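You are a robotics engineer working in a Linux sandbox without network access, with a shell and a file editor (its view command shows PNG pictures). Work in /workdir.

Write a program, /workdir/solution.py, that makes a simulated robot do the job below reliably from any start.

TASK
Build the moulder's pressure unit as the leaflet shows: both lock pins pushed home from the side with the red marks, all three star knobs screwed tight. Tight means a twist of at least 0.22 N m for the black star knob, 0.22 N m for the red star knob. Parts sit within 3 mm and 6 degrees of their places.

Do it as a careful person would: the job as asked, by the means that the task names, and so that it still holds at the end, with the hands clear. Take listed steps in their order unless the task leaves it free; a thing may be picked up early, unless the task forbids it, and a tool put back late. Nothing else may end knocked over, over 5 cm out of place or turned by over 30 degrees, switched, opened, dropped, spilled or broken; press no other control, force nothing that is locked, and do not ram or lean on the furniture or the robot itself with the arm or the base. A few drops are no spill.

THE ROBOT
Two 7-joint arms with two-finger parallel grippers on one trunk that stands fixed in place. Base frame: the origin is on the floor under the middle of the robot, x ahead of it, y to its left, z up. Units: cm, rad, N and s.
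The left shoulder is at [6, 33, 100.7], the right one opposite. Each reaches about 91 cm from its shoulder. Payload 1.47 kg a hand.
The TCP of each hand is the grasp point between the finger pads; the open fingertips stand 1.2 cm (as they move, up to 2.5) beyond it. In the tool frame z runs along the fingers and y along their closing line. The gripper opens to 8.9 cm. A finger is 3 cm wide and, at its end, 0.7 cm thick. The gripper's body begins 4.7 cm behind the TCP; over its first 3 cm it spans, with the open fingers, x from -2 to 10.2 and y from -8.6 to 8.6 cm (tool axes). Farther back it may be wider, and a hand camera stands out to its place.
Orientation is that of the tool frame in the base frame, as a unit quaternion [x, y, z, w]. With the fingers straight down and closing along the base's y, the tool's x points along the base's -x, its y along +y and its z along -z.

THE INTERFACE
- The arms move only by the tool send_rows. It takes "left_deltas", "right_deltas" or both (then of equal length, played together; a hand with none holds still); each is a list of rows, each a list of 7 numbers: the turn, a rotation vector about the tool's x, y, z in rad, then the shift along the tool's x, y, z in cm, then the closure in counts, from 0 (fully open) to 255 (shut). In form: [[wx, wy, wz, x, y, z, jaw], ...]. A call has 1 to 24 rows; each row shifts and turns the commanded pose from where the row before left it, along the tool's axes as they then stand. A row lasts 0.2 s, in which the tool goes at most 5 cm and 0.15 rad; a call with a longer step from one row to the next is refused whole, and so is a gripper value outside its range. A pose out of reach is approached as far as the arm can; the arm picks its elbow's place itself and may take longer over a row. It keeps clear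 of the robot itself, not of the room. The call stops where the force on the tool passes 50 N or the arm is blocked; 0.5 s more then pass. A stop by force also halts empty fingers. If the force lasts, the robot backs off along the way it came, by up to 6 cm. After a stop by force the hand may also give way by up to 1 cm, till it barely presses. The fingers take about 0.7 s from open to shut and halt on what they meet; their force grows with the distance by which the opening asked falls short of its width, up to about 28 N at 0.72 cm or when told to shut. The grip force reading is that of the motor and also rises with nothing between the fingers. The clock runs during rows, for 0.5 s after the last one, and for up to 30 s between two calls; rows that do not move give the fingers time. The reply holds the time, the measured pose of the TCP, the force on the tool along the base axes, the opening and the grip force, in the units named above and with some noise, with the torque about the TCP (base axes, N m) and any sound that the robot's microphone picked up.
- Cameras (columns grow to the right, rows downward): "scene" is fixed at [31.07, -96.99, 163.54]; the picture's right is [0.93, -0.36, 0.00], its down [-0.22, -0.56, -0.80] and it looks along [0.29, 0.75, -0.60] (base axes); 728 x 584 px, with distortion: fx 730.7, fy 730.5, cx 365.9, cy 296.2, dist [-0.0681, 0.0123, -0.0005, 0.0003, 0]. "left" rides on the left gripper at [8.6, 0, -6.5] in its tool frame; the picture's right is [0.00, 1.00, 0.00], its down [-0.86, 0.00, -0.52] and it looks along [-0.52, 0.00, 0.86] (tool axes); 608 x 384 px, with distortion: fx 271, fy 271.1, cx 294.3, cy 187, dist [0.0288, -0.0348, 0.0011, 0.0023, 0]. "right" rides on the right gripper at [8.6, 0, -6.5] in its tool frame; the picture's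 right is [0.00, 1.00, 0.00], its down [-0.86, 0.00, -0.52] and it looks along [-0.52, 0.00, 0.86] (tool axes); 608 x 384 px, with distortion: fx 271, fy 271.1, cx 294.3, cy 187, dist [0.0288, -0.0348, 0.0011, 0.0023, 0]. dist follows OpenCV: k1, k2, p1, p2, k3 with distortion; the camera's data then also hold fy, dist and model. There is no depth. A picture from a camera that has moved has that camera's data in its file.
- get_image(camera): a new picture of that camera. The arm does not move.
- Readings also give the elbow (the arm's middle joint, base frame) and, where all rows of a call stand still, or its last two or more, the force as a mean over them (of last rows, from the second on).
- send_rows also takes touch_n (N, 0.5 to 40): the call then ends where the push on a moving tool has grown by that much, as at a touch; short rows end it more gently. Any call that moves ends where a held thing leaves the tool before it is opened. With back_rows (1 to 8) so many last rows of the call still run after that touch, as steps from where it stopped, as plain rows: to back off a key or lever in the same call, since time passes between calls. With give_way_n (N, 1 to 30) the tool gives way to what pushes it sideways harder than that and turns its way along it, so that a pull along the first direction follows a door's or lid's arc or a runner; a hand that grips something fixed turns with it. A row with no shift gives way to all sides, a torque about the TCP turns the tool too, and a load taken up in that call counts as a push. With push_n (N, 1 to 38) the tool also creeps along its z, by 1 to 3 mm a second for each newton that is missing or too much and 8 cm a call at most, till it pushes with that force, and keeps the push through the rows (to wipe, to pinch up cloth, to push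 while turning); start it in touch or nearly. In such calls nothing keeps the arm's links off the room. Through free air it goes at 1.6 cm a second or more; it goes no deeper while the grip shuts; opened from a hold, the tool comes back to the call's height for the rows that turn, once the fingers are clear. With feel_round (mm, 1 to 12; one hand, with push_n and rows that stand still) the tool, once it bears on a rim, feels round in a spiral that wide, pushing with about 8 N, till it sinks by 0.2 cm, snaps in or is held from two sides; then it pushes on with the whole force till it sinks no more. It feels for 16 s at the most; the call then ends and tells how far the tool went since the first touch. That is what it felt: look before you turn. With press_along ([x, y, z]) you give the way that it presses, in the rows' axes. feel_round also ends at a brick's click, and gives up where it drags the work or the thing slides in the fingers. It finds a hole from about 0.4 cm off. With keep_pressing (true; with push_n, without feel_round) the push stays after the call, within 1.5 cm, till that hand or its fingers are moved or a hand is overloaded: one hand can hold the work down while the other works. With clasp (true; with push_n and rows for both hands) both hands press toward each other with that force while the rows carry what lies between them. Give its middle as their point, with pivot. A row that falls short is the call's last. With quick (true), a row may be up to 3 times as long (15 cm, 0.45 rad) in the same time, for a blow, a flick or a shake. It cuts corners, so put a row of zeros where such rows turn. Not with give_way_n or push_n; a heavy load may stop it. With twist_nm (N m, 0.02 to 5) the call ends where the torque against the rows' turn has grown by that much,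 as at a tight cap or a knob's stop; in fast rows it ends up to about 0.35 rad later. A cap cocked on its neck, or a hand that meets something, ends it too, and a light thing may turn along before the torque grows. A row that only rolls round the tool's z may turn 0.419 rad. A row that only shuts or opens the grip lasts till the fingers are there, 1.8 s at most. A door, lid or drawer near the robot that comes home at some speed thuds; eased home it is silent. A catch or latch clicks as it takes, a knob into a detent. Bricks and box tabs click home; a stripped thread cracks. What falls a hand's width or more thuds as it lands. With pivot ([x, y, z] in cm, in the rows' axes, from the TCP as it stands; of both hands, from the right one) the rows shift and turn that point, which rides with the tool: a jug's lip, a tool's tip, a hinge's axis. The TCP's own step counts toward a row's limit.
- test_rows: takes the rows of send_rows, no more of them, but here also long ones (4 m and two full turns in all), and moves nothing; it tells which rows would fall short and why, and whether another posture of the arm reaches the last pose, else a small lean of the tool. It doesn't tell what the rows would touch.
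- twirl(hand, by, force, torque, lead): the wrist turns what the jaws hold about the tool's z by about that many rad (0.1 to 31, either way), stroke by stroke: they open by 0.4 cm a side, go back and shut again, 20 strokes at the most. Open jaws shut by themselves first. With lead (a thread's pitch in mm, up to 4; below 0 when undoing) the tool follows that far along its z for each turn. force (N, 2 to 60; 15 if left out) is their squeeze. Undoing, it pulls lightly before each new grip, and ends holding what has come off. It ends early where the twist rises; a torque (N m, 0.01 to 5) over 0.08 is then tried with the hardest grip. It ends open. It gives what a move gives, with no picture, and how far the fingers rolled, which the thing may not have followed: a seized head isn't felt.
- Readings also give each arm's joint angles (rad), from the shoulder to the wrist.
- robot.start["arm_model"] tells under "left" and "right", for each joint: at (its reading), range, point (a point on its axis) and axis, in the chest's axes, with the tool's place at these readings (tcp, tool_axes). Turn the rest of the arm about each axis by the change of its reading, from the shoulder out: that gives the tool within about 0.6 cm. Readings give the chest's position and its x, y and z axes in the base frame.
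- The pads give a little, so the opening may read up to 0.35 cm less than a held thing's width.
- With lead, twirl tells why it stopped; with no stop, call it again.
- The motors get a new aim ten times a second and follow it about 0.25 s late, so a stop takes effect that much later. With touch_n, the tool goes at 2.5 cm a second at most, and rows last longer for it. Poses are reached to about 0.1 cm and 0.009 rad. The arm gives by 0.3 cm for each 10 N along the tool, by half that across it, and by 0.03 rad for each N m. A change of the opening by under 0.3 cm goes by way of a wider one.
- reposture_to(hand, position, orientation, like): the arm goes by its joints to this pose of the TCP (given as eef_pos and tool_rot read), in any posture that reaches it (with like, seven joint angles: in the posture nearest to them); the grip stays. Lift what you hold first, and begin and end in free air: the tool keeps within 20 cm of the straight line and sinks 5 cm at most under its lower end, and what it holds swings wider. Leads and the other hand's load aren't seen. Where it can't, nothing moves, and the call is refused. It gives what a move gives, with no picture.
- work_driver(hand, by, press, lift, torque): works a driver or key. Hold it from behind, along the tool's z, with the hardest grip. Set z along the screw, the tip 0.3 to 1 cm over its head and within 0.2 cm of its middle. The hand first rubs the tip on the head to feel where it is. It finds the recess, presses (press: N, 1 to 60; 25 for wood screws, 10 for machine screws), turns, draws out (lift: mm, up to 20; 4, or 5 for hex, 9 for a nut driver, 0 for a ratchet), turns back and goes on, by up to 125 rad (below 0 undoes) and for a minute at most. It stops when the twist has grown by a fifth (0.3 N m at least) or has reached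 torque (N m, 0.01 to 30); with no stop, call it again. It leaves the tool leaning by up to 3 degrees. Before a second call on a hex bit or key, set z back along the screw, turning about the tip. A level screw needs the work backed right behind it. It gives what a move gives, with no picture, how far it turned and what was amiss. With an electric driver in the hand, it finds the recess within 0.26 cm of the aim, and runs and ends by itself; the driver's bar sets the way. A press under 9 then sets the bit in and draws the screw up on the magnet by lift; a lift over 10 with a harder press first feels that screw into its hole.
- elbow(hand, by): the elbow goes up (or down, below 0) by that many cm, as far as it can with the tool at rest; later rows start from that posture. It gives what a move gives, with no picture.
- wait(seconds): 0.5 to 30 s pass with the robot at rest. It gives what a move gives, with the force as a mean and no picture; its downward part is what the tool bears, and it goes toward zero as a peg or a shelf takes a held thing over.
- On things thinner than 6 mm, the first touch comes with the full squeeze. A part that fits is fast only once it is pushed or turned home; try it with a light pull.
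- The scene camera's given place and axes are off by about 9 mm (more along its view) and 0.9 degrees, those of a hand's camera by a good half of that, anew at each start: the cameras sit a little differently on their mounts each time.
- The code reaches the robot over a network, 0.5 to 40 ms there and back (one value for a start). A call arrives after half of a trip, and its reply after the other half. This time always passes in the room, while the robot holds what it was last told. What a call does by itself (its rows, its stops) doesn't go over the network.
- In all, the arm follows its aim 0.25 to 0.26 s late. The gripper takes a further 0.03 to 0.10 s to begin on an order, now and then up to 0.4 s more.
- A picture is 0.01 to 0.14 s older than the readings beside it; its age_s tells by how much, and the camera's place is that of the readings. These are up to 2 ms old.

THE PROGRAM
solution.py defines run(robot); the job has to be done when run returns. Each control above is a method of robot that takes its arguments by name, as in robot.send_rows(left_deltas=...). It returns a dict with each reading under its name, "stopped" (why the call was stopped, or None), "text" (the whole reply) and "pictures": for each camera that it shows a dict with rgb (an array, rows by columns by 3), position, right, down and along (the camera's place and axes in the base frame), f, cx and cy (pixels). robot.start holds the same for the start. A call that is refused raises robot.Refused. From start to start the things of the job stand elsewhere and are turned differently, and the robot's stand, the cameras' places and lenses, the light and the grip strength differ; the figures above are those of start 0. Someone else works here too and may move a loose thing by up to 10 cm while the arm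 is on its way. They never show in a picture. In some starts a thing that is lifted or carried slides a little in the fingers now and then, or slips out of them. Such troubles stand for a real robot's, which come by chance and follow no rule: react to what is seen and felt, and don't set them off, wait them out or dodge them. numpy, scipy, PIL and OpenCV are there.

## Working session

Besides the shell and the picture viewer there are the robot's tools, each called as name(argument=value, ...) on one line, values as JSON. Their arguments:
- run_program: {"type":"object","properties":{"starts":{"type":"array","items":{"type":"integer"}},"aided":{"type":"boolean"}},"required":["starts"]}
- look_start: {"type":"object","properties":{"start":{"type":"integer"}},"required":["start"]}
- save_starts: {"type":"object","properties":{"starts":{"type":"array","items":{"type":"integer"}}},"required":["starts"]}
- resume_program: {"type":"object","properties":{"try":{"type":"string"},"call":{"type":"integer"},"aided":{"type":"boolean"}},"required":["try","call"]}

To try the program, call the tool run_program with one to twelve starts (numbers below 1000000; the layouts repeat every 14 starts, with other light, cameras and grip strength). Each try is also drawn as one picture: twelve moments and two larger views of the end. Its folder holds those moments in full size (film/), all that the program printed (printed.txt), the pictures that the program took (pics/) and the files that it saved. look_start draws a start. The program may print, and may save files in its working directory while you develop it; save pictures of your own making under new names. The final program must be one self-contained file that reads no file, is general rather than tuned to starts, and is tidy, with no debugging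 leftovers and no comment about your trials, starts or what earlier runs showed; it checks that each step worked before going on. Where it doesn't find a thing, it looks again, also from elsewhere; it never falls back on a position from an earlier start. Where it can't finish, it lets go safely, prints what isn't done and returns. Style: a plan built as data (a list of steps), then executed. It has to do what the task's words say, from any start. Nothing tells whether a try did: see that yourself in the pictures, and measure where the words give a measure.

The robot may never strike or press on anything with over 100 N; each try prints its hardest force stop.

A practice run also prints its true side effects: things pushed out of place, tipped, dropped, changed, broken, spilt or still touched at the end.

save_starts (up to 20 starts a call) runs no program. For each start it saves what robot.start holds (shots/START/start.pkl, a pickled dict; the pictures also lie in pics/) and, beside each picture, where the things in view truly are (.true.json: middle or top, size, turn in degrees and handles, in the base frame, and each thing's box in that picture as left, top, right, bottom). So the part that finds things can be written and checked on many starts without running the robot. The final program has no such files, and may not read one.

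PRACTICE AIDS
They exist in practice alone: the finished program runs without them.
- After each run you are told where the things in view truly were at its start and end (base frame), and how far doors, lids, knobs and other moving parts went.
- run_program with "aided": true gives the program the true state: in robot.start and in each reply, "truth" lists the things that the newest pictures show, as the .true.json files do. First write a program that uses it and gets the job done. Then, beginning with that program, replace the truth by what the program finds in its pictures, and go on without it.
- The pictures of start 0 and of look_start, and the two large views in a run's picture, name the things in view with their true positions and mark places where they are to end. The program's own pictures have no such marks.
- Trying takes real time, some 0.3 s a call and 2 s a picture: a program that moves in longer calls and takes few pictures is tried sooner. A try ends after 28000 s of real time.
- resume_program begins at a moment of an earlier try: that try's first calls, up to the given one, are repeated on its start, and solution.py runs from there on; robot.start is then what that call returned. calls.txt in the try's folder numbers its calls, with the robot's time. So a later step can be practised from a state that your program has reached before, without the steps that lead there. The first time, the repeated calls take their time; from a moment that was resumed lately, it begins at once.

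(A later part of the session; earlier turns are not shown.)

run_program(starts=[100,107,101,105,106,108,103,104,109,110], aided=true)

```text
start 100: the program ran to its end; ended at 740 s after 466 calls; force stops 0; side effects: pu washer0 on the floor; picture: runs/020_start100/film.png
truly, at the start (base frame, cm): moulder bed middle [65.3, 6.5, 77.0], turned -65.0 degrees; side guide middle [61.3, 31.5, 76.1], turned 72.0 degrees; bridge upright middle [59.5, -14.5, 80.2], turned -90.0 degrees; lock pin middle [60.9, -27.0, 76.3], turned -90.0 degrees; nylon washer middle [80.5, -15.5, 75.9], turned -90.0 degrees; side guide middle [76.8, 35.1, 76.1], turned 171.0 degrees; bridge upright middle [59.5, -21.0, 80.2], turned -90.0 degrees; lock pin middle [60.9, -32.0, 76.3], turned -90.0 degrees; nylon washer middle [80.5, -22.0, 75.9], turned -90.0 degrees; pressure plate middle [59.9, 48.0, 78.9], turned 47.0 degrees; gap sleeve middle [54.0, -37.7, 75.1], turned 175.0 degrees; bridge bar middle [81.5, 4.5, 76.5], turned -90.0 degrees; black star knob middle [71.6, -36.9, 75.7], turned -58.0 degrees; black star knob middle [69.5, -43.6, 75.3], turned -154.0 degrees; red star knob middle [74.2, -27.0, 76.3], turned 149.0 degrees; blue parts board middle [69.5, 4.5, 75.2], turned -90.0 degrees
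truly, at the end (base frame, cm): moulder bed middle [65.3, 6.5, 77.0], turned -65.0 degrees; side guide middle [67.9, 1.1, 77.4], turned 115.0 degrees; bridge upright middle [69.6, -2.6, 81.5], turned -65.0 degrees; lock pin middle [60.8, 15.5, 77.6], turned -65.0 degrees; side guide middle [62.8, 12.0, 77.4], turned 115.0 degrees; bridge upright middle [61.1, 15.6, 81.5], turned -65.0 degrees; lock pin middle [69.3, -2.8, 77.6], turned -65.0 degrees; nylon washer middle [69.5, -2.5, 85.0], turned -81.0 degrees; pressure plate middle [65.3, 6.6, 82.1], turned 115.0 degrees; gap sleeve middle [65.2, 6.6, 82.6], turned 168.0 degrees; bridge bar middle [65.4, 6.5, 84.3], turned -65.0 degrees; black star knob middle [71.6, -36.9, 75.7], turned -58.0 degrees; black star knob middle [69.5, -43.6, 75.3], turned -154.0 degrees; red star knob middle [74.1, -27.0, 76.3], turned 149.0 degrees
put on side guide 2: the left arm did not get through: stopped (left hand): the held thing left the tool; the commanded pose is now the measured one
The side guide has left the fingers.
put on washer 2: the right arm did not get through: stopped (right hand): the held thing left the tool; the commanded pose is now the measured one
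The washer has left the fingers.
put on washer 2: there is no way to take the washer
put on washer 2: there is no way to take the washer
put on washer 2: there is no way to take the washer
put on washer 2: there is no way to take the washer
Not done put on washer 2

start 107: the program ran to its end; ended at 1094 s after 708 calls; force stops 0; side effects: none; picture: runs/020_start107/film.png
truly, at the start (base frame, cm): moulder bed middle [65.4, 9.5, 77.0], turned -90.0 degrees; side guide middle [67.3, 54.6, 75.1], turned 62.0 degrees; bridge upright middle [59.5, -9.5, 80.2], turned -90.0 degrees; lock pin middle [60.9, -22.0, 76.3], turned -90.0 degrees; nylon washer middle [80.5, -10.5, 75.9], turned -90.0 degrees; side guide middle [54.1, 32.2, 76.1], turned -175.0 degrees; bridge upright middle [59.5, -16.0, 80.2], turned -90.0 degrees; lock pin middle [60.9, -27.0, 76.3], turned -90.0 degrees; nylon washer middle [80.5, -17.0, 75.9], turned -90.0 degrees; pressure plate middle [63.5, 31.0, 79.2], turned -90.0 degrees; gap sleeve middle [75.7, -17.2, 76.1], turned 129.0 degrees; bridge bar middle [81.5, 9.5, 76.5], turned -90.0 degrees; black star knob middle [66.0, -14.9, 76.3], turned -153.0 degrees; black star knob middle [90.3, -29.2, 75.3], turned -163.0 degrees; red star knob middle [68.4, -7.7, 76.3], turned -59.0 degrees; blue parts board middle [69.5, 9.5, 75.2], turned -90.0 degrees
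truly, at the end (base frame, cm): moulder bed middle [65.4, 9.5, 77.0], turned -90.0 degrees; side guide middle [65.5, 3.5, 77.4], turned 90.0 degrees; bridge upright middle [65.5, 19.5, 81.5], turned -92.0 degrees; lock pin middle [65.2, 19.6, 77.6], turned -91.0 degrees; nylon washer middle [65.5, 19.5, 85.0], turned -72.0 degrees; side guide middle [65.5, 15.5, 77.4], turned -91.0 degrees; bridge upright middle [65.5, -0.5, 81.5], turned -91.0 degrees; lock pin middle [65.2, -0.5, 77.6], turned -91.0 degrees; nylon washer middle [65.5, -0.5, 85.0], turned -61.0 degrees; pressure plate middle [65.6, 9.5, 82.1], turned -91.0 degrees; bridge bar middle [65.5, 9.5, 84.3], turned -90.0 degrees; black star knob middle [65.5, -0.5, 86.6], turned -160.0 degrees; black star knob middle [65.5, 19.5, 86.6], turned -142.0 degrees; red star knob middle [65.6, 9.5, 86.1], turned -162.0 degrees
push in lock pin 2: the fingers met something by the pin

start 101: the program ran to its end; ended at 1187 s after 738 calls; force stops 1, the hardest at 50 N; side effects: none; picture: runs/020_start101/film.png
truly, at the start (base frame, cm): moulder bed middle [66.5, 7.3, 77.0], turned -180.0 degrees; side guide middle [66.5, 36.5, 76.1], turned -90.0 degrees; bridge upright middle [59.5, -14.5, 80.2], turned -90.0 degrees; lock pin middle [60.9, -27.0, 76.3], turned -90.0 degrees; nylon washer middle [80.5, -15.5, 75.9], turned -90.0 degrees; side guide middle [59.7, 47.5, 75.8], turned -173.0 degrees; bridge upright middle [59.5, -21.0, 80.2], turned -90.0 degrees; lock pin middle [60.9, -32.0, 76.3], turned -90.0 degrees; nylon washer middle [80.5, -22.0, 75.9], turned -90.0 degrees; pressure plate middle [68.2, 26.3, 79.2], turned 17.0 degrees; gap sleeve middle [50.9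, -29.0, 74.9], turned -92.0 degrees; bridge bar middle [81.5, 4.5, 76.5], turned -90.0 degrees; black star knob middle [68.9, -6.9, 76.3], turned 131.0 degrees; black star knob middle [60.1, -6.8, 76.3], turned -4.0 degrees; red star knob middle [72.7, -20.1, 76.3], turned -85.0 degrees; blue parts board middle [69.5, 4.5, 75.2], turned -90.0 degrees
truly, at the end (base frame, cm): moulder bed middle [66.5, 7.3, 77.0], turned -180.0 degrees; side guide middle [60.5, 7.1, 77.4], turned 180.0 degrees; bridge upright middle [56.5, 7.2, 81.5], turned -1.0 degrees; lock pin middle [56.5, 7.5, 77.6], turned 179.0 degrees; nylon washer middle [76.5, 7.2, 85.0], turned -70.0 degrees; side guide middle [72.5, 7.2, 77.4], turned -1.0 degrees; bridge upright middle [76.5, 7.2, 81.5], turned -1.0 degrees; lock pin middle [76.6, 7.6, 77.6], turned -180.0 degrees; nylon washer middle [56.5, 7.2, 85.0], turned -91.0 degrees; pressure plate middle [66.6, 7.3, 82.1], turned -1.0 degrees; gap sleeve middle [66.7, 7.3, 82.7], turned 166.0 degrees; bridge bar middle [66.5, 7.3, 84.3], turned 0.0 degrees; black star knob middle [76.5, 7.2, 86.6], turned 123.0 degrees; black star knob middle [56.5, 7.2, 86.6], turned -27.0 degrees; red star knob middle [66.6, 7.3, 86.1], turned -104.0 degrees
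put on washer 2: the fingers missed the washer

start 105: the program ran to its end; ended at 1170 s after 730 calls; force stops 0; side effects: none; picture: runs/020_start105/film.png
truly, at the start (base frame, cm): moulder bed middle [65.1, 3.5, 77.0], turned -90.0 degrees; side guide middle [75.3, 27.9, 76.1], turned -147.0 degrees; bridge upright middle [59.3, -15.6, 80.2], turned -90.0 degrees; lock pin middle [60.8, -28.1, 76.3], turned -90.0 degrees; nylon washer middle [80.3, -16.4, 75.9], turned -90.0 degrees; side guide middle [74.6, 50.6, 75.1], turned 55.0 degrees; bridge upright middle [59.4, -22.1, 80.2], turned -90.0 degrees; lock pin middle [60.9, -33.1, 76.3], turned -90.0 degrees; nylon washer middle [80.4, -22.9, 75.9], turned -90.0 degrees; pressure plate middle [56.7, 26.0, 79.2], turned 83.0 degrees; gap sleeve middle [69.2, -26.6, 76.1], turned 160.0 degrees; bridge bar middle [81.2, 3.6, 76.5], turned -90.0 degrees; black star knob middle [70.3, -15.5, 76.3], turned -90.0 degrees; black star knob middle [91.9, -18.5, 75.3], turned -146.0 degrees; red star knob middle [76.7, -32.9, 76.3], turned -129.0 degrees
truly, at the end (base frame, cm): moulder bed middle [65.1, 3.5, 77.0], turned -90.0 degrees; side guide middle [65.1, 9.5, 77.4], turned -90.0 degrees; bridge upright middle [65.2, -6.5, 81.5], turned -91.0 degrees; lock pin middle [64.7, 13.5, 77.6], turned -91.0 degrees; nylon washer middle [65.2, -6.5, 85.0], turned -60.0 degrees; side guide middle [65.2, -2.5, 77.4], turned 90.0 degrees; bridge upright middle [65.1, 13.5, 81.5], turned -91.0 degrees; lock pin middle [64.9, -6.5, 77.6], turned -90.0 degrees; nylon washer middle [65.1, 13.5, 85.0], turned -60.0 degrees; pressure plate middle [65.2, 3.5, 82.1], turned 89.0 degrees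; bridge bar middle [65.1, 3.4, 84.3], turned -89.0 degrees; black star knob middle [65.2, -6.5, 86.6], turned -133.0 degrees; black star knob middle [65.1, 13.5, 86.6], turned -174.0 degrees; red star knob middle [65.2, 3.5, 86.1], turned -131.0 degrees
put on side guide 1: the left hand was stopped: stopped in row 2 (left hand): the held thing left the tool; the commanded pose is now the measured one
The side guide has left the fingers.
put on side guide 1: the left hand met something on its way
The side guide has left the fingers.

start 106: the program ran to its end; ended at 1141 s after 737 calls; force stops 0; side effects: none; picture: runs/020_start106/film.png
truly, at the start (base frame, cm): moulder bed middle [65.1, 8.9, 77.0], turned -90.0 degrees; side guide middle [73.5, 46.6, 76.1], turned 153.0 degrees; bridge upright middle [59.1, -10.1, 80.2], turned -90.0 degrees; lock pin middle [60.4, -22.6, 76.3], turned -90.0 degrees; nylon washer middle [80.1, -11.2, 75.9], turned -90.0 degrees; side guide middle [60.6, 51.9, 75.8], turned 149.0 degrees; bridge upright middle [59.0, -16.6, 80.2], turned -90.0 degrees; lock pin middle [60.4, -27.6, 76.3], turned -90.0 degrees; nylon washer middle [80.0, -17.7, 75.9], turned -90.0 degrees; pressure plate middle [74.8, 30.7, 79.2], turned -104.0 degrees; gap sleeve middle [66.3, -22.6, 76.1], turned -159.0 degrees; bridge bar middle [81.2, 8.8, 76.5], turned -90.0 degrees; black star knob middle [71.9, -20.8, 76.3], turned 122.0 degrees; black star knob middle [67.3, -28.6, 76.3], turned 143.0 degrees; red star knob middle [81.1, -36.3, 75.3], turned -99.0 degrees
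truly, at the end (base frame, cm): moulder bed middle [65.1, 8.9, 77.0], turned -90.0 degrees; side guide middle [65.2, 2.8, 77.4], turned 89.0 degrees; bridge upright middle [65.3, 18.9, 81.5], turned -92.0 degrees; lock pin middle [64.8, -1.1, 77.6], turned -91.0 degrees; nylon washer middle [65.3, 18.8, 85.0], turned -87.0 degrees; side guide middle [65.3, 14.9, 77.4], turned 89.0 degrees; bridge upright middle [65.1, -1.1, 81.5], turned -92.0 degrees; lock pin middle [64.9, 18.8, 77.6], turned -90.0 degrees; nylon washer middle [65.1, -1.1, 85.0], turned -60.0 degrees; pressure plate middle [65.3, 8.9, 82.1], turned -92.0 degrees; bridge bar middle [65.2, 8.8, 84.3], turned -90.0 degrees; black star knob middle [65.1, -1.1, 86.6], turned 112.0 degrees; black star knob middle [65.3, 18.9, 86.6], turned 179.0 degrees; red star knob middle [65.3, 8.9, 86.1], turned 153.0 degrees

start 108: the program ran to its end; ended at 1216 s after 773 calls; force stops 0; side effects: none; picture: runs/020_start108/film.png
truly, at the start (base frame, cm): moulder bed middle [70.4, 10.9, 77.0], turned -91.0 degrees; side guide middle [54.5, 35.6, 76.1], turned 171.0 degrees; bridge upright middle [59.5, -4.5, 80.2], turned -90.0 degrees; lock pin middle [60.9, -17.0, 76.3], turned -90.0 degrees; nylon washer middle [80.5, -5.5, 75.9], turned -90.0 degrees; side guide middle [59.2, 54.7, 76.1], turned 30.0 degrees; bridge upright middle [59.5, -11.0, 80.2], turned -90.0 degrees; lock pin middle [60.9, -22.0, 76.3], turned -90.0 degrees; nylon washer middle [80.5, -12.0, 75.9], turned -90.0 degrees; pressure plate middle [68.7, 32.5, 79.2], turned 103.0 degrees; gap sleeve middle [84.7, -0.2, 76.1], turned 106.0 degrees; bridge bar middle [81.5, 14.5, 76.5], turned -90.0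 degrees; black star knob middle [53.1, -24.8, 76.3], turned 114.0 degrees; black star knob middle [56.5, 7.1, 76.3], turned -44.0 degrees; red star knob middle [72.5, -26.7, 75.7], turned 70.0 degrees; blue parts board middle [69.5, 14.5, 75.2], turned -90.0 degrees
truly, at the end (base frame, cm): moulder bed middle [70.5, 10.9, 77.0], turned -91.0 degrees; side guide middle [70.4, 4.9, 77.4], turned 88.0 degrees; bridge upright middle [70.8, 20.9, 81.5], turned -93.0 degrees; lock pin middle [70.4, 20.9, 77.6], turned -93.0 degrees; nylon washer middle [70.3, 0.9, 85.0], turned -45.0 degrees; side guide middle [70.7, 16.9, 77.4], turned 88.0 degrees; bridge upright middle [70.3, 0.9, 81.5], turned -93.0 degrees; lock pin middle [69.9, 0.9, 77.6], turned -92.0 degrees; nylon washer middle [70.7, 20.9, 85.0], turned -79.0 degrees; pressure plate middle [70.6, 11.0, 82.1], turned 88.0 degrees; bridge bar middle [70.5, 10.9, 84.3], turned -91.0 degrees; black star knob middle [70.8, 20.9, 86.6], turned 120.0 degrees; black star knob middle [70.3, 0.9, 86.6], turned -87.0 degrees; red star knob middle [70.6, 11.0, 86.1], turned 164.0 degrees
put on the gap sleeve: the gap sleeve is not where it was

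start 103: the program ran to its end; ended at 1411 s after 876 calls; force stops 0; side effects: none; picture: runs/020_start103/film.png
truly, at the start (base frame, cm): moulder bed middle [65.5, 13.7, 77.0], turned 7.0 degrees; side guide middle [63.5, 59.4, 75.1], turned -47.0 degrees; bridge upright middle [59.5, -9.5, 80.2], turned -90.0 degrees; lock pin middle [60.9, -22.0, 76.3], turned -90.0 degrees; nylon washer middle [80.5, -10.5, 75.9], turned -90.0 degrees; side guide middle [78.2, 35.7, 76.1], turned 166.0 degrees; bridge upright middle [59.5, -16.0, 80.2], turned -90.0 degrees; lock pin middle [60.9, -27.0, 76.3], turned -90.0 degrees; nylon washer middle [80.5, -17.0, 75.9], turned -90.0 degrees; pressure plate middle [60.4, 36.8, 79.2], turned -175.0 degrees; gap sleeve middle [75.8, -14.9, 76.1], turned 38.0 degrees; bridge bar middle [81.5, 9.5, 76.5], turned -90.0 degrees; black star knob middle [73.6, -24.0, 76.3], turned -81.0 degrees; black star knob middle [57.2, -34.4, 75.3], turned -8.0 degrees; red star knob middle [64.0, -34.9, 75.3], turned -82.0 degrees
truly, at the end (base frame, cm): moulder bed middle [65.5, 13.7, 77.0], turned 7.0 degrees; side guide middle [71.5, 14.5, 77.4], turned -173.0 degrees; bridge upright middle [55.6, 12.6, 81.5], turned 6.0 degrees; lock pin middle [75.5, 14.7, 77.6], turned 5.0 degrees; nylon washer middle [75.4, 15.1, 85.0], turned -52.0 degrees; side guide middle [59.6, 13.0, 77.4], turned 7.0 degrees; bridge upright middle [75.4, 15.1, 81.5], turned 6.0 degrees; lock pin middle [55.6, 12.2, 77.6], turned 7.0 degrees; nylon washer middle [55.6, 12.6, 85.0], turned -97.0 degrees; pressure plate middle [65.5, 13.8, 82.1], turned -174.0 degrees; gap sleeve middle [65.6, 13.9, 82.7], turned 58.0 degrees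; bridge bar middle [65.5, 13.8, 84.3], turned -172.0 degrees; black star knob middle [55.6, 12.6, 86.6], turned -65.0 degrees; black star knob middle [75.4, 15.1, 86.6], turned -164.0 degrees; red star knob middle [65.5, 13.8, 86.1], turned -78.0 degrees
put on side guide 2: the side guide slipped from the fingers
The side guide has left the fingers.
screw on black star knob 2: the right arm did not get through: stopped (right hand): the held thing left the tool; the commanded pose is now the measured one
The black star knob has left the fingers.

start 104: the program ran to its end; ended at 1186 s after 745 calls; force stops 0; side effects: none; picture: runs/020_start104/film.png
truly, at the start (base frame, cm): moulder bed middle [65.8, 18.1, 77.0], turned -96.0 degrees; side guide middle [53.5, 25.8, 76.1], turned -2.0 degrees; bridge upright middle [59.5, -4.5, 80.2], turned -90.0 degrees; lock pin middle [60.9, -17.0, 76.3], turned -90.0 degrees; nylon washer middle [80.5, -5.5, 75.9], turned -90.0 degrees; side guide middle [58.3, 47.4, 76.1], turned -80.0 degrees; bridge upright middle [59.5, -11.0, 80.2], turned -90.0 degrees; lock pin middle [60.9, -22.0, 76.3], turned -90.0 degrees; nylon washer middle [80.5, -12.0, 75.9], turned -90.0 degrees; pressure plate middle [71.7, 40.6, 79.2], turned 90.0 degrees; gap sleeve middle [85.1, -27.3, 75.1], turned 104.0 degrees; bridge bar middle [81.5, 14.5, 76.5], turned -90.0 degrees; black star knob middle [54.2, -9.5, 76.3], turned -172.0 degrees; black star knob middle [51.8, -1.0, 75.7], turned 160.0 degrees; red star knob middle [73.7, -31.3, 75.3], turned 114.0 degrees; blue parts board middle [69.5, 14.5, 75.2], turned -90.0 degrees
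truly, at the end (base frame, cm): moulder bed middle [65.8, 18.1, 77.0], turned -96.0 degrees; side guide middle [66.6, 24.1, 77.4], turned 83.0 degrees; bridge upright middle [64.8, 8.2, 81.5], turned -98.0 degrees; lock pin middle [64.5, 8.3, 77.6], turned -97.0 degrees; nylon washer middle [67.0, 28.0, 85.0], turned -56.0 degrees; side guide middle [65.2, 12.1, 77.4], turned -97.0 degrees; lock pin middle [66.7, 28.1, 77.6], turned -98.0 degrees; nylon washer middle [64.8, 8.2, 85.0], turned -66.0 degrees; pressure plate middle [65.9, 18.1, 82.1], turned 82.0 degrees; bridge bar middle [65.8, 18.1, 84.3], turned -97.0 degrees; black star knob middle [64.8, 8.2, 86.6], turned -167.0 degrees; black star knob middle [67.1, 28.0, 86.6], turned 138.0 degrees; red star knob middle [65.9, 18.1, 86.1], turned 137.0 degrees
push in lock pin 2: the fingers met something by the pin
put on side guide 2: the fingers missed the side guide

start 109: the program ran to its end; ended at 1194 s after 755 calls; force stops 0; side effects: none; picture: runs/020_start109/film.png
truly, at the start (base frame, cm): moulder bed middle [64.6, 8.6, 77.0], turned -179.0 degrees; side guide middle [64.1, 50.3, 76.0], turned 12.0 degrees; bridge upright middle [59.5, -9.5, 80.2], turned -90.0 degrees; lock pin middle [60.9, -22.0, 76.3], turned -90.0 degrees; nylon washer middle [80.5, -10.5, 75.9], turned -90.0 degrees; side guide middle [79.9, 32.9, 76.1], turned -180.0 degrees; bridge upright middle [59.5, -16.0, 80.2], turned -90.0 degrees; lock pin middle [60.9, -27.0, 76.3], turned -90.0 degrees; nylon washer middle [80.5, -17.0, 75.9], turned -90.0 degrees; pressure plate middle [60.1, 31.1, 79.2], turned 75.0 degrees; gap sleeve middle [54.5, -9.9, 76.1], turned 10.0 degrees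; bridge bar middle [81.5, 9.5, 76.5], turned -90.0 degrees; black star knob middle [70.5, -9.5, 76.3], turned -90.0 degrees; black star knob middle [73.3, -20.3, 76.3], turned 171.0 degrees; red star knob middle [59.6, -36.1, 75.3], turned 102.0 degrees; blue parts board middle [69.5, 9.5, 75.2], turned -90.0 degrees
truly, at the end (base frame, cm): moulder bed middle [64.6, 8.6, 77.0], turned -179.0 degrees; side guide middle [58.6, 8.5, 77.4], turned -180.0 degrees; bridge upright middle [74.6, 8.6, 81.5], turned -1.0 degrees; lock pin middle [54.7, 8.7, 77.6], turned -180.0 degrees; nylon washer middle [74.7, 8.7, 85.0], turned -86.0 degrees; side guide middle [70.7, 8.6, 77.4], turned -180.0 degrees; bridge upright middle [54.6, 8.4, 81.5], turned -1.0 degrees; lock pin middle [74.6, 9.0, 77.6], turned -179.0 degrees; nylon washer middle [54.7, 8.4, 85.0], turned -90.0 degrees; pressure plate middle [64.7, 8.6, 82.1], turned 0.0 degrees; gap sleeve middle [64.8, 8.6, 82.7], turned 10.0 degrees; bridge bar middle [64.7, 8.5, 84.3], turned 1.0 degrees; black star knob middle [74.6, 8.6, 86.6], turned -97.0 degrees; black star knob middle [54.6, 8.4, 86.6], turned 166.0 degrees; red star knob middle [64.7, 8.6, 86.1], turned 102.0 degrees
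put on washer 1: the fingers met something by the washer

start 110: the program ran to its end; ended at 1178 s after 739 calls; force stops 0; side effects: none; picture: runs/020_start110/film.png
truly, at the start (base frame, cm): moulder bed middle [69.7, 9.8, 77.0], turned -91.0 degrees; side guide middle [73.5, 31.2, 76.1], turned 179.0 degrees; bridge upright middle [59.5, -9.5, 80.2], turned -90.0 degrees; lock pin middle [60.9, -22.0, 76.3], turned -90.0 degrees; nylon washer middle [80.5, -10.5, 75.9], turned -90.0 degrees; side guide middle [60.6, 57.2, 75.1], turned 163.0 degrees; bridge upright middle [59.5, -16.0, 80.2], turned -90.0 degrees; lock pin middle [60.9, -27.0, 76.3], turned -90.0 degrees; nylon washer middle [80.5, -17.0, 75.9], turned -90.0 degrees; pressure plate middle [62.7, 34.8, 79.2], turned 6.0 degrees; gap sleeve middle [57.4, -33.4, 75.1], turned 49.0 degrees; bridge bar middle [81.5, 9.5, 76.5], turned -90.0 degrees; black star knob middle [77.1, -36.7, 75.3], turned -19.0 degrees; black star knob middle [75.5, -17.0, 76.3], turned -176.0 degrees; red star knob middle [91.2, -28.4, 75.3], turned -71.0 degrees
truly, at the end (base frame, cm): moulder bed middle [69.7, 9.8, 77.0], turned -91.0 degrees; side guide middle [70.0, 15.9, 77.4], turned -91.0 degrees; bridge upright middle [70.0, 19.8, 81.5], turned -92.0 degrees; lock pin middle [69.3, -0.1, 77.6], turned -91.0 degrees; nylon washer middle [69.7, -0.1, 85.0], turned -62.0 degrees; side guide middle [69.7, 3.8, 77.4], turned 88.0 degrees; bridge upright middle [69.7, -0.2, 81.5], turned -92.0 degrees; lock pin middle [69.6, 19.9, 77.6], turned -92.0 degrees; nylon washer middle [70.0, 19.8, 85.0], turned -63.0 degrees; pressure plate middle [69.8, 9.8, 82.1], turned -92.0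 degrees; bridge bar middle [69.9, 9.8, 84.3], turned -91.0 degrees; black star knob middle [70.0, 19.8, 86.6], turned 2.0 degrees; black star knob middle [69.7, -0.2, 86.6], turned 155.0 degrees; red star knob middle [69.8, 9.8, 86.1], turned -74.0 degrees
```

```bash
cd /workdir; awk '/== 12/{f=1} f' runs/020_start100/log.txt | cut -c1-220; tail -qn1 runs/020_start*/log.txt
```

```text
[412 632s] == 12 put on washer 2 real 1162
[412 632s]  pick washer right 0.6 at [ 80.41 -15.54  75.73] (20,0 h2) (20,0 h-47)
[417 638s]   search washer #76 0.92 (array([ 80.44, -15.53,  75.79]), 'err[ 0.04 -0.03  0.14] t0/0')
[420 643s]    shut 2.51 before [-0.13  0.01 -0.03] after [-0.38 -0.08  0.06 -0.1   0.02 -0.05] F [-0.7 -0.1  0.5]
[420 643s]   picked 2.51
[423 646s]    swing 8 cm 0.9 s
[424 648s]    swing 8 cm 1.1 s
[425 648s]    swing 8 cm 0.9 s
[426 650s]    swing 8 cm 1.0 s
[427 651s]    stop: stopped (right hand): the held thing left the tool; the commanded pose is now the measured one
[427 651s]    SOUND  [[1.0, 0.0, 0.0], [0.0, 1.0, 0.0], [0.0, 0.0, 1.0]] heard: thud stopped (right hand): the held thing left the tool; the
[427 651s] !! put on washer 2: the right arm did not get through: stopped (right hand): the held thing left the tool; the commanded pose is now the measured one
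[428 652s] !! The washer has left the fingers.
[429 654s]    SOUND  [[1.0, 0.0, 0.0], [0.0, 1.0, 0.0], [0.0, 0.0, 1.0]] heard: thud, thud
[439 669s]   search washer #79 0.39 (array([61.68,  3.23, 80.66]), 'err[-8.04  5.63 -4.27] t74/0')
[448 694s]   search washer #82 0.30 (array([90.72, 17.57, 74.91]), 'err[21.4  20.07 -9.91] t44/0')
[460 721s]   search washer #86 0.75 (array([ 94.29, -24.64,  74.94]), 'err[ 24.64 -22.32  -9.97] t69/0')
[460 721s] !! put on washer 2: there is no way to take the washer
[461 731s] !! put on washer 2: there is no way to take the washer
[462 733s] !! put on washer 2: there is no way to take the washer
[463 735s] !! put on washer 2: there is no way to take the washer
[463 735s] !! Not done put on washer 2
[466 740s] end real 1302
[466 740s] end real 1302
[738 1187s] end real 2046
[876 1411s] end real 2240
[745 1186s] end real 1980
[730 1170s] end real 2000
[737 1141s] end real 1983
[708 1094s] end real 1956
[773 1216s] end real 2076
[755 1194s] end real 2067
[739 1178s] end real 1951
```

```bash
cd /workdir && grep -n -B8 -A6 "50 N\|passed\|force" runs/020_start101/log.txt | cut -c1-220 | head -60; echo ----; awk '/== 12/{f=1} /== 13/{f=0} f' runs/020_start101/log.txt | cut -c1-200
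```

```text
182-[389 638s]   unit #68 0.86 moved [ 0.16 -0.02  0.03  0.04] err[ 0.02 -0.13 -0.08] t0/0 y0.3
183-[389 638s]   held #68 0.79 d[-0.02  0.04 -0.02] r[0.1 0.  0. ] err[ 0.02 -0.07  0.04] t0/3 open 2.57
184-[391 642s]   press_in True off [0.03 0.   0.03] F [ 0.6 -0.1  0.9] M [-0.02  0.02 -0.02]
185-[395 645s]   unit #69 0.85 moved [-0.01  0.   -0.02 -0.  ] err[ 0.02 -0.11 -0.09] t0/0 y0.3
186-[395 645s]   placed #69 0.79 d[-0.01  0.04  0.07] r[ 0.  -0.3 -0. ] err[ 0.01 -0.05  0.03] t0/0
187-[395 645s] == 12 put on washer 2 real 1181
188-[395 645s]  pick washer right 1.0 at [ 80.51 -15.55  75.73] (30,0 h16) (30,0 h0)
189-[400 653s]   search washer #70 0.97 (array([ 80.51, -15.55,  75.78]), 'err[ 0.01 -0.05  0.13] t0/0')
190:[403 658s]    stop: stopped in row 1 (right hand): the force on the tool passed its limit at 50 N (the readings are from after the stop); the commanded pose is now the me
191-[403 658s]    shut 0.0 before [ 0.08 -0.   -0.08] after [ 0.53  0.19 -0.41  0.45 -0.68 -0.37] F [0.2 0.  1.1]
192-[403 658s] !! put on washer 2: the fingers missed the washer
193-[416 678s]   search washer #73 0.85 (array([ 80.45, -15.52,  75.75]), 'err[-0.05 -0.02  0.1 ] t0/0')
194-[416 678s]  pick washer right 1.0 at [ 80.45 -15.52  75.75] (30,0 h2) (30,0 h0)
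195-[421 685s]   search washer #74 0.95 (array([ 80.46, -15.54,  75.8 ]), 'err[-0.04 -0.04  0.15] t0/0')
196-[424 690s]    shut 2.47 before [-0.06  0.13 -0.09] after [ 0.03  0.04  0.23 -0.06  0.1  -0.11] F [0.1 1.  2.1]
----
[395 645s] == 12 put on washer 2 real 1181
[395 645s]  pick washer right 1.0 at [ 80.51 -15.55  75.73] (30,0 h16) (30,0 h0)
[400 653s]   search washer #70 0.97 (array([ 80.51, -15.55,  75.78]), 'err[ 0.01 -0.05  0.13] t0/0')
[403 658s]    stop: stopped in row 1 (right hand): the force on the tool passed its limit at 50 N (the readings are from after the stop); the commanded pose is now the me
[403 658s]    shut 0.0 before [ 0.08 -0.   -0.08] after [ 0.53  0.19 -0.41  0.45 -0.68 -0.37] F [0.2 0.  1.1]
[403 658s] !! put on washer 2: the fingers missed the washer
[416 678s]   search washer #73 0.85 (array([ 80.45, -15.52,  75.75]), 'err[-0.05 -0.02  0.1 ] t0/0')
[416 678s]  pick washer right 1.0 at [ 80.45 -15.52  75.75] (30,0 h2) (30,0 h0)
[421 685s]   search washer #74 0.95 (array([ 80.46, -15.54,  75.8 ]), 'err[-0.04 -0.04  0.15] t0/0')
[424 690s]    shut 2.47 before [-0.06  0.13 -0.09] after [ 0.03  0.04  0.23 -0.06  0.1  -0.11] F [0.1 1.  2.1]
[424 690s]   picked 2.47
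[427 693s]    swing 9 cm 0.9 s
[428 694s]    swing 9 cm 0.9 s
[429 695s]    swing 9 cm 1.0 s
[434 700s]   unit #76 0.88 moved [ 0.12  0.02  0.1  -0.  ] err[ 0.01 -0.14 -0.08] t0/0 y0.3
[434 700s]   held #76 0.74 d[0.06 0.03 0.11] r[-1.1  4.4 -0.7] err[-0.04 -0.08 -0.01] t4/1 open 2.47
[440 708s]   unit #78 0.84 moved [-0.03 -0.01  0.    0.01] err[ 0.02 -0.15 -0.07] t0/0 y0.2
[440 708s]   held #78 0.75 d[-0.   -0.    0.01] r[-0.  0. -0.] err[ 0.03 -0.02  0.05] t0/3 open 2.47
[442 713s]   press_in True off [ 0.13 -0.    0.03] F [ 0.3 -0.4  0.4] M [0.01 0.05 0.01]
[446 716s]   unit #79 0.83 moved [0.01 0.03 0.   0.01] err[-0.02 -0.15 -0.05] t0/0 y0.2
[446 716s]   placed #79 0.88 d[ 0.01 -0.03  0.05] r[ 0.  -0.2  0. ] err[-0.01  0.01  0.05] t0/0
```

```bash
cd /workdir && sed -n 399,406p runs/020_start101/calls.txt | cut -c1-420; ls runs/020_start101 runs/020_start101/film; cat tmp/show.py; cat tmp/rp.py
```

```text
399 652.8 s wait
400 652.8 s get_image
401 654.9 s send_rows
402 657.0 s send_rows
403 658.2 s send_rows
404 659.7 s wait
405 661.4 s send_rows
406 663.1 s send_rows
runs/020_start101:
calls.txt
film
film.png
log.txt
pics
pics.pkl
printed.txt
solution.py
states.pkl

runs/020_start101/film:
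00_0s.png
01_38s.png
02_108s.png
03_138s.png
04_205s.png
05_284s.png
06_395s.png
07_544s.png
08_749s.png
09_876s.png
10_1025s.png
11_1187s.png
exec(open('/workdir/tmp/rp.py').read())
P=pics(sys.argv[1]); ims=[]
for n in sys.argv[2:]:
    raw=n.endswith('r'); nxt=n.endswith('n'); n=int(n.rstrip('rn')); j,v=at(P[n],P[n+1]['state'] if nxt else None)
    im=cv2.resize(np.clip(v.image,0,255).astype(np.uint8)[...,::-1],None,fx=1.5,fy=1.5,interpolation=cv2.INTER_CUBIC); s=1.5
    if not raw:
      for b in j.scene.bodies:
        for u in v.edges(b,j.scene.bodies)[1]: cv2.circle(im,tuple(np.round(((u+.5)*s-.5)*16).astype(int)),12,(0,255,255),-1,cv2.LINE_AA,4)
    cv2.putText(im,f'#{n}',(5,20),0,0.7,(255,255,255),2); ims.append(im)
sheet(ims,min(2,len(ims)))
import os,sys
exec(open('/workdir/tmp/dev.py').read())
KINDS={k.name:k for k in NAMES.values()}
src=open('/workdir/tmp/devwrap.py').read()
exec(src[src.index('def restore'):src.index('def wrap')])
def pics(run):
    out=[]
    with open(f'/workdir/runs/{run}/pics.pkl','rb') as f:
        while True:
            try: out.append(pickle.load(f))
            except EOFError: return out
def at(p,state=None):
    """job as it was when picture p was taken, and the view"""
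    j=Job(FakeRobot()); link=j.arms[0].link; link.readings.update(p['readings']); restore(j,state or p['state'])
    return j,view_of(j,p)
def view_of(j,p):
    q=dict(p); q['rgb']=cv2.imdecode(p['rgb'],1); arm=[a for a in j.arms if a.side==p['cam']][0]
    keep=dict(arm.link.readings); arm.link.readings.update(p['readings']); v=View(q,arm); v.p=q; arm.link.readings.update(keep); return v
```

```bash
cd /workdir && for s in 107 104 109 108 105 103; do echo "#### $s"; grep -n -B5 -A4 '!!' runs/020_start$s/log.txt | grep -v "swing\|SOUND" | cut -c1-190; done
```

```text
#### 107
81-[207 322s]   unit #39 0.87 moved [ 0.02 -0.02  0.02  0.04] err[ 0.12 -0.04  0.01] t0/0 y0.1
82-[207 322s]   placed #39 0.80 d[ 0.04  0.05 -0.05] r[0.2 0.  0.1] err[0.03 0.01 0.01] t90/95
83-[207 322s]   inspect out 1.65
84-[213 331s]   unit #40 0.85 moved [-0.12  0.    0.01 -0.03] err[ 0.14 -0.04 -0.01] t0/0 y-0.0
85-[214 334s]    touch 6 short [ 0.01  0.15 -0.07] F [-0.2 -0.7  1. ]
86:[214 334s] !! push in lock pin 2: the fingers met something by the pin
87-[221 341s]   unit #41 0.87 moved [ 0.    0.01  0.   -0.03] err[ 0.14 -0.05 -0.04] t0/0 y-0.0
88-[223 348s]    NOtouch 8 short [-0.11 -0.13  0.03] F [ 0.2 -0.5  0.8]
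89-[224 350s]    NOtouch 8 short [-0.33  0.04  0.15] F [-5.3 -2.3  2. ]
90-[226 353s]   pushed, felt out 0.00 right (30,13 h39)
#### 104
82-[210 331s]   unit #42 0.82 moved [ 0.02 -0.02 -0.03 -0.01] err[ 0.09 -0.07 -0.03] t0/0 y-0.4
83-[210 331s]   placed #42 0.79 d[-0.07 -0.06  0.01] r[-0.2  0.  -0.3] err[ 0.04 -0.03  0.03] t90/95
84-[210 331s]   inspect out 1.76
85-[215 341s]   unit #43 0.80 moved [-0.05 -0.04  0.06 -0.  ] err[ 0.16 -0.04 -0.03] t0/0 y-0.5
86-[216 345s]    touch 6 short [-0.05  0.12 -0.05] F [-0.6 -1.  -0.1]
87:[216 345s] !! push in lock pin 2: the fingers met something by the pin
88-[223 352s]   unit #44 0.83 moved [ 0.04  0.02  0.01 -0.01] err[ 0.16 -0.06 -0.04] t0/0 y-0.5
89-[225 358s]    NOtouch 8 short [-0.13  0.1   0.18] F [0.  1.2 0.6]
90-[226 362s]    touch 8 short [-0.4   0.03  0.01] F [-1.1  0.7  0.2]
91-[228 364s]   pushed, felt out 0.00 left (30,13 h82)
--
112-[261 423s]   search side guide #50 0.71 (array([52.19, 27.01, 76.02]), 'err[-0.22  1.16 -0.11] t91/0 y57.1')
113-[261 423s]   replan 3.98
114-[261 423s]  pick side guide left 5.3 at [52.19 27.01 76.02] (-18,1 h-84) (70,0 h32)
115-[264 437s]   search side guide #51 0.84 (array([52.27, 26.66, 76.03]), 'err[-0.14  0.82  0.05] t84/0 y-22.9')
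116-[267 442s]    shut 1.59 before [ 0.12 -0.2  -0.09] after [ 0.35 -0.15 -0.36  0.1  -0.29 -0.1 ] F [ 1.5  0.5 -0.4]
117:[267 442s] !! put on side guide 2: the fingers missed the side guide
118-[281 463s]   search side guide #54 0.78 (array([53.72, 25.76, 75.08]), 'err[ 0.01 -0.04  0.07] t1/0 y-0.4')
119-[281 463s]  pick side guide left 1.0 at [53.72 25.76 75.08] (20,-1 h-86) (20,0 h2)
120-[286 479s]   search side guide #55 0.92 (array([53.68, 25.79, 75.05]), 'err[-0.03 -0.01  0.04] t0/0 y-0.5')
121-[289 484s]    shut 1.6 before [ 0.01 -0.15 -0.01] after [ 0.05 -0.24 -0.14 -0.07 -0.17 -0.05] F [0.2 0.4 0.6]
#### 109
170-[357 554s] == 11 put on washer 1 real 1082
171-[357 554s]  pick washer right 0.9 at [ 80.49 -16.97  75.72] (30,0 h20) (30,0 h-0)
172-[363 566s]   search washer #66 0.95 (array([ 80.53, -16.99,  75.76]), 'err[0.03 0.01 0.11] t0/0')
173-[363 566s]   search black star knob #66 0.64 (array([ 76.75, -15.23,  74.79]), 'err[ 0.03 -0.04 -0.13] t2/0')
174-[365 572s]    touch 6 short [-0.47 -0.54  1.99] F [-0.2 -0.4  0.6]
175:[365 572s] !! put on washer 1: the fingers met something by the washer
176-[368 576s]  pick washer right 0.9 at [ 80.53 -10.5   75.71] (30,0 h13) (30,0 h-0)
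177-[373 581s]   search washer #67 0.97 (array([ 80.54, -10.5 ,  75.76]), 'err[0.04 0.   0.11] t0/0')
178-[376 587s]    shut 2.58 before [-0.02 -0.19  0.06] after [-0.15 -0.18  0.16 -0.01 -0.16  0.04] F [-0.7 -0.7  0.2]
179-[376 587s]   picked 2.58
#### 108
131-[286 457s]   unit #50 0.84 moved [-0.13  0.02 -0.    0.01] err[ 0.12 -0.04 -0.04] t0/0 y-0.5
132-[286 457s]   placed #50 0.86 d[ 0.07 -0.05  0.01] r[-0.3 -0.1 -0.2] err[ 0.06 -0.01 -0.02] t0/0 y0.4
133-[286 457s] == 9 put on the gap sleeve real 921
134-[286 457s]  pick gap sleeve right 1.6 at [84.78 -0.11 74.98] (40,-0 h14) (40,0 h-6)
135-[293 470s]   search gap sleeve #51 0.32 (array([79.83, -1.07, 75.  ]), 'err[-0.06  0.03  0.04] t0/0')
136:[293 470s] !! put on the gap sleeve: the gap sleeve is not where it was
137-[308 492s]   search gap sleeve #54 0.65 (array([79.86, -1.08, 75.04]), 'err[-0.05  0.02  0.08] t0/0')
138-[308 492s]  pick gap sleeve right 4.1 at [79.86 -1.08 75.04] (40,0 h39) (40,0 h-6)
139-[313 503s]   search gap sleeve #55 0.75 (array([79.84, -1.1 , 75.04]), 'err[-0.07  0.    0.08] t0/0')
140-[316 508s]    shut 1.75 before [ 0.05 -0.08  0.06] after [ 0.25  0.08 -0.2   0.14 -0.04 -0.01] F [0.  0.2 1.5]
#### 105
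75-[183 303s]  pick side guide left 0.9 at [74.55 50.62 74.08] (20,-0 h-52) (20,0 h33)
76-[189 313s]   search side guide #36 0.96 (array([74.55, 50.6 , 74.03]), 'err[-0.04 -0.01  0.02] t0/0 y-0.4')
77-[192 318s]    shut 1.62 before [-0.01 -0.05 -0.  ] after [-0.14 -0.51 -0.23 -0.01 -0.05  0.01] F [-1.1 -0.4  0.1]
78-[192 318s]   picked 1.62
79-[194 321s]    stop: stopped in row 2 (left hand): the held thing left the tool; the commanded pose is now the measured one
80:[194 321s] !! put on side guide 1: the left hand was stopped: stopped in row 2 (left hand): the held thing left the tool; the commanded pose is now the measured one
81:[195 322s] !! The side guide has left the fingers.
82-[206 338s]   search side guide #39 0.92 (array([74.45, 50.68, 74.06]), 'err[ 0.04 -0.02  0.05] t0/0 y0.3')
83-[206 338s]  pick side guide left 0.9 at [74.45 50.68 74.06] (20,-0 h-49) (20,0 h33)
84-[211 349s]   search side guide #40 0.95 (array([74.41, 50.66, 74.01]), 'err[ 0.   -0.04 -0.  ] t0/0 y0.3')
85-[214 355s]    shut 1.58 before [ 0.04 -0.07  0.06] after [-0.04  0.06  0.38 -0.02 -0.02  0.06] F [-0.3 -1.1 -0.3]
--
93-[223 368s]    stop: stopped in row 9 (left hand): the held thing left the tool; the commanded pose is now the measured one
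94-[223 368s]    touch 6 short [-0.01 -0.01  2.66] F [0.7 0.4 0.5]
95:[223 368s] !! put on side guide 1: the left hand met something on its way
96:[224 369s] !! The side guide has left the fingers.
97-[236 388s]   search side guide #43 0.84 (array([65.26, -2.52, 76.29]), 'err[-0.04 -0.03 -0.02] t1/0 y0.5')
98-[236 388s] == 7 put on side guide 2 real 767
99-[236 388s]  pick side guide left 0.9 at [75.18 27.8  75.03] (20,0 h-55) (20,0 h24)
100-[242 397s]   search side guide #44 0.98 (array([75.2 , 27.83, 75.02]), 'err[-0.09 -0.07  0.01] t1/0 y0.3')
#### 103
111-[255 403s]   unit #47 0.83 moved [-0.03  0.01  0.03  0.  ] err[ 0.04  0.15 -0.03] t0/0 y0.2
112-[255 403s]   held #47 0.74 d[-0.   -0.    0.01] r[-0. -0. -0.] err[-0.07  0.09 -0.14] t0/4 y0.2 open 1.57
113-[256 406s]    stop: stopped in row 6 (left hand): the held thing left the tool; the commanded pose is now the measured one
114-[256 406s]    touch 4 short [0.11 0.03 0.1 ] F [ 0.2 -0.1 -0.7]
115:[257 408s] !! put on side guide 2: the side guide slipped from the fingers
116:[258 409s] !! The side guide has left the fingers.
117-[271 428s]   search side guide #50 0.83 (array([60.16, 13.28, 77.21]), 'err[-0.05  0.05 -0.06] t89/90 y2.9')
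118-[271 428s]  pick side guide left 5.9 at [60.16 13.28 77.21] (-30,-1 h-64) (60,0 h-5)
119-[276 453s]   search side guide #51 1.00 (array([60.15, 13.49, 77.13]), 'err[-0.07  0.27 -0.15] t89/90 y5.5')
120-[279 459s]    shut 2.22 before [-0.04  0.04 -0.01] after [-0.   -0.12  0.03 -0.06  0.02  0.01] F [0.7 0.5 1.1]
--
258-[610 967s]   picked 4.16
261-[615 975s]    stop: stopped (right hand): the held thing left the tool; the commanded pose is now the measured one
263:[615 975s] !! screw on black star knob 2: the right arm did not get through: stopped (right hand): the held thing left the tool; the commanded pose is now the measured one
264:[616 976s] !! The black star knob has left the fingers.
265-[626 991s]   search black star knob #98 0.67 (array([ 65.77, -10.53,  77.69]), 'err[0.04 0.02 0.02] t180/180')
266-[626 991s]  pick black star knob right 4.5 at [ 65.77 -10.53  77.69] (-20,-0 h85) (65,-15 h-31)
267-[631 1018s]   search black star knob #99 0.87 (array([ 65.85, -10.59,  77.66]), 'err[ 0.13 -0.11 -0.02] t180/180')
268-[634 1023s]    shut 1.95 before [0.01 0.08 0.01] after [-0.48  0.03 -0.2  -0.07  0.22 -0.38] F [1.4 0.9 5.5]
```

```bash
cd /workdir && export OMP_NUM_THREADS=1 OPENBLAS_NUM_THREADS=1 && python tmp/show.py 020_start101 70n 71r && cp tmp/a.png tmp/b.png && python tmp/show.py 020_start104 50n 51n; sed -n 100,113p runs/020_start104/log.txt | cut -c1-180
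```

```text
[242 386s]    swing 9 cm 0.9 s
[243 387s]    swing 9 cm 1.0 s
[244 389s]    swing 10 cm 1.7 s
[245 390s]    swing 10 cm 1.1 s
[250 395s]   unit #48 0.83 moved [-0.14 -0.06 -0.08  0.02] err[ 0.09 -0.02 -0.05] t0/0 y-0.5
[250 395s]   held #48 0.66 d[0.   0.06 0.03] r[-0.1 -0.2  0.2] err[-0.03 -0.04 -0.  ] t0/0 y-0.7 open 1.6
[252 400s]    touch 4 short [-0.03 -0.04  0.47] F [1.  0.1 0.2]
[252 400s]   press_in True off [-0.03 -0.04  0.07] F [1.  0.1 0.2] M [0.   0.07 0.  ]
[256 404s]   unit #49 0.77 moved [ 0.01 -0.    0.01  0.01] err[ 0.1  -0.02 -0.04] t0/0 y-0.5
[256 404s]   placed #49 0.73 d[ 0.03 -0.07 -0.01] r[-1.3  0.  -0.2] err[-0.04 -0.06 -0.06] t1/0 y-0.6
[256 404s] == 7 put on side guide 2 real 818
[256 404s]  pick side guide left 5.7 at [52.18 26.25 75.8 ] (-20,3 h-83) (70,0 h32)
[261 423s]   search side guide #50 0.71 (array([52.19, 27.01, 76.02]), 'err[-0.22  1.16 -0.11] t91/0 y57.1')
[261 423s]   replan 3.98
```

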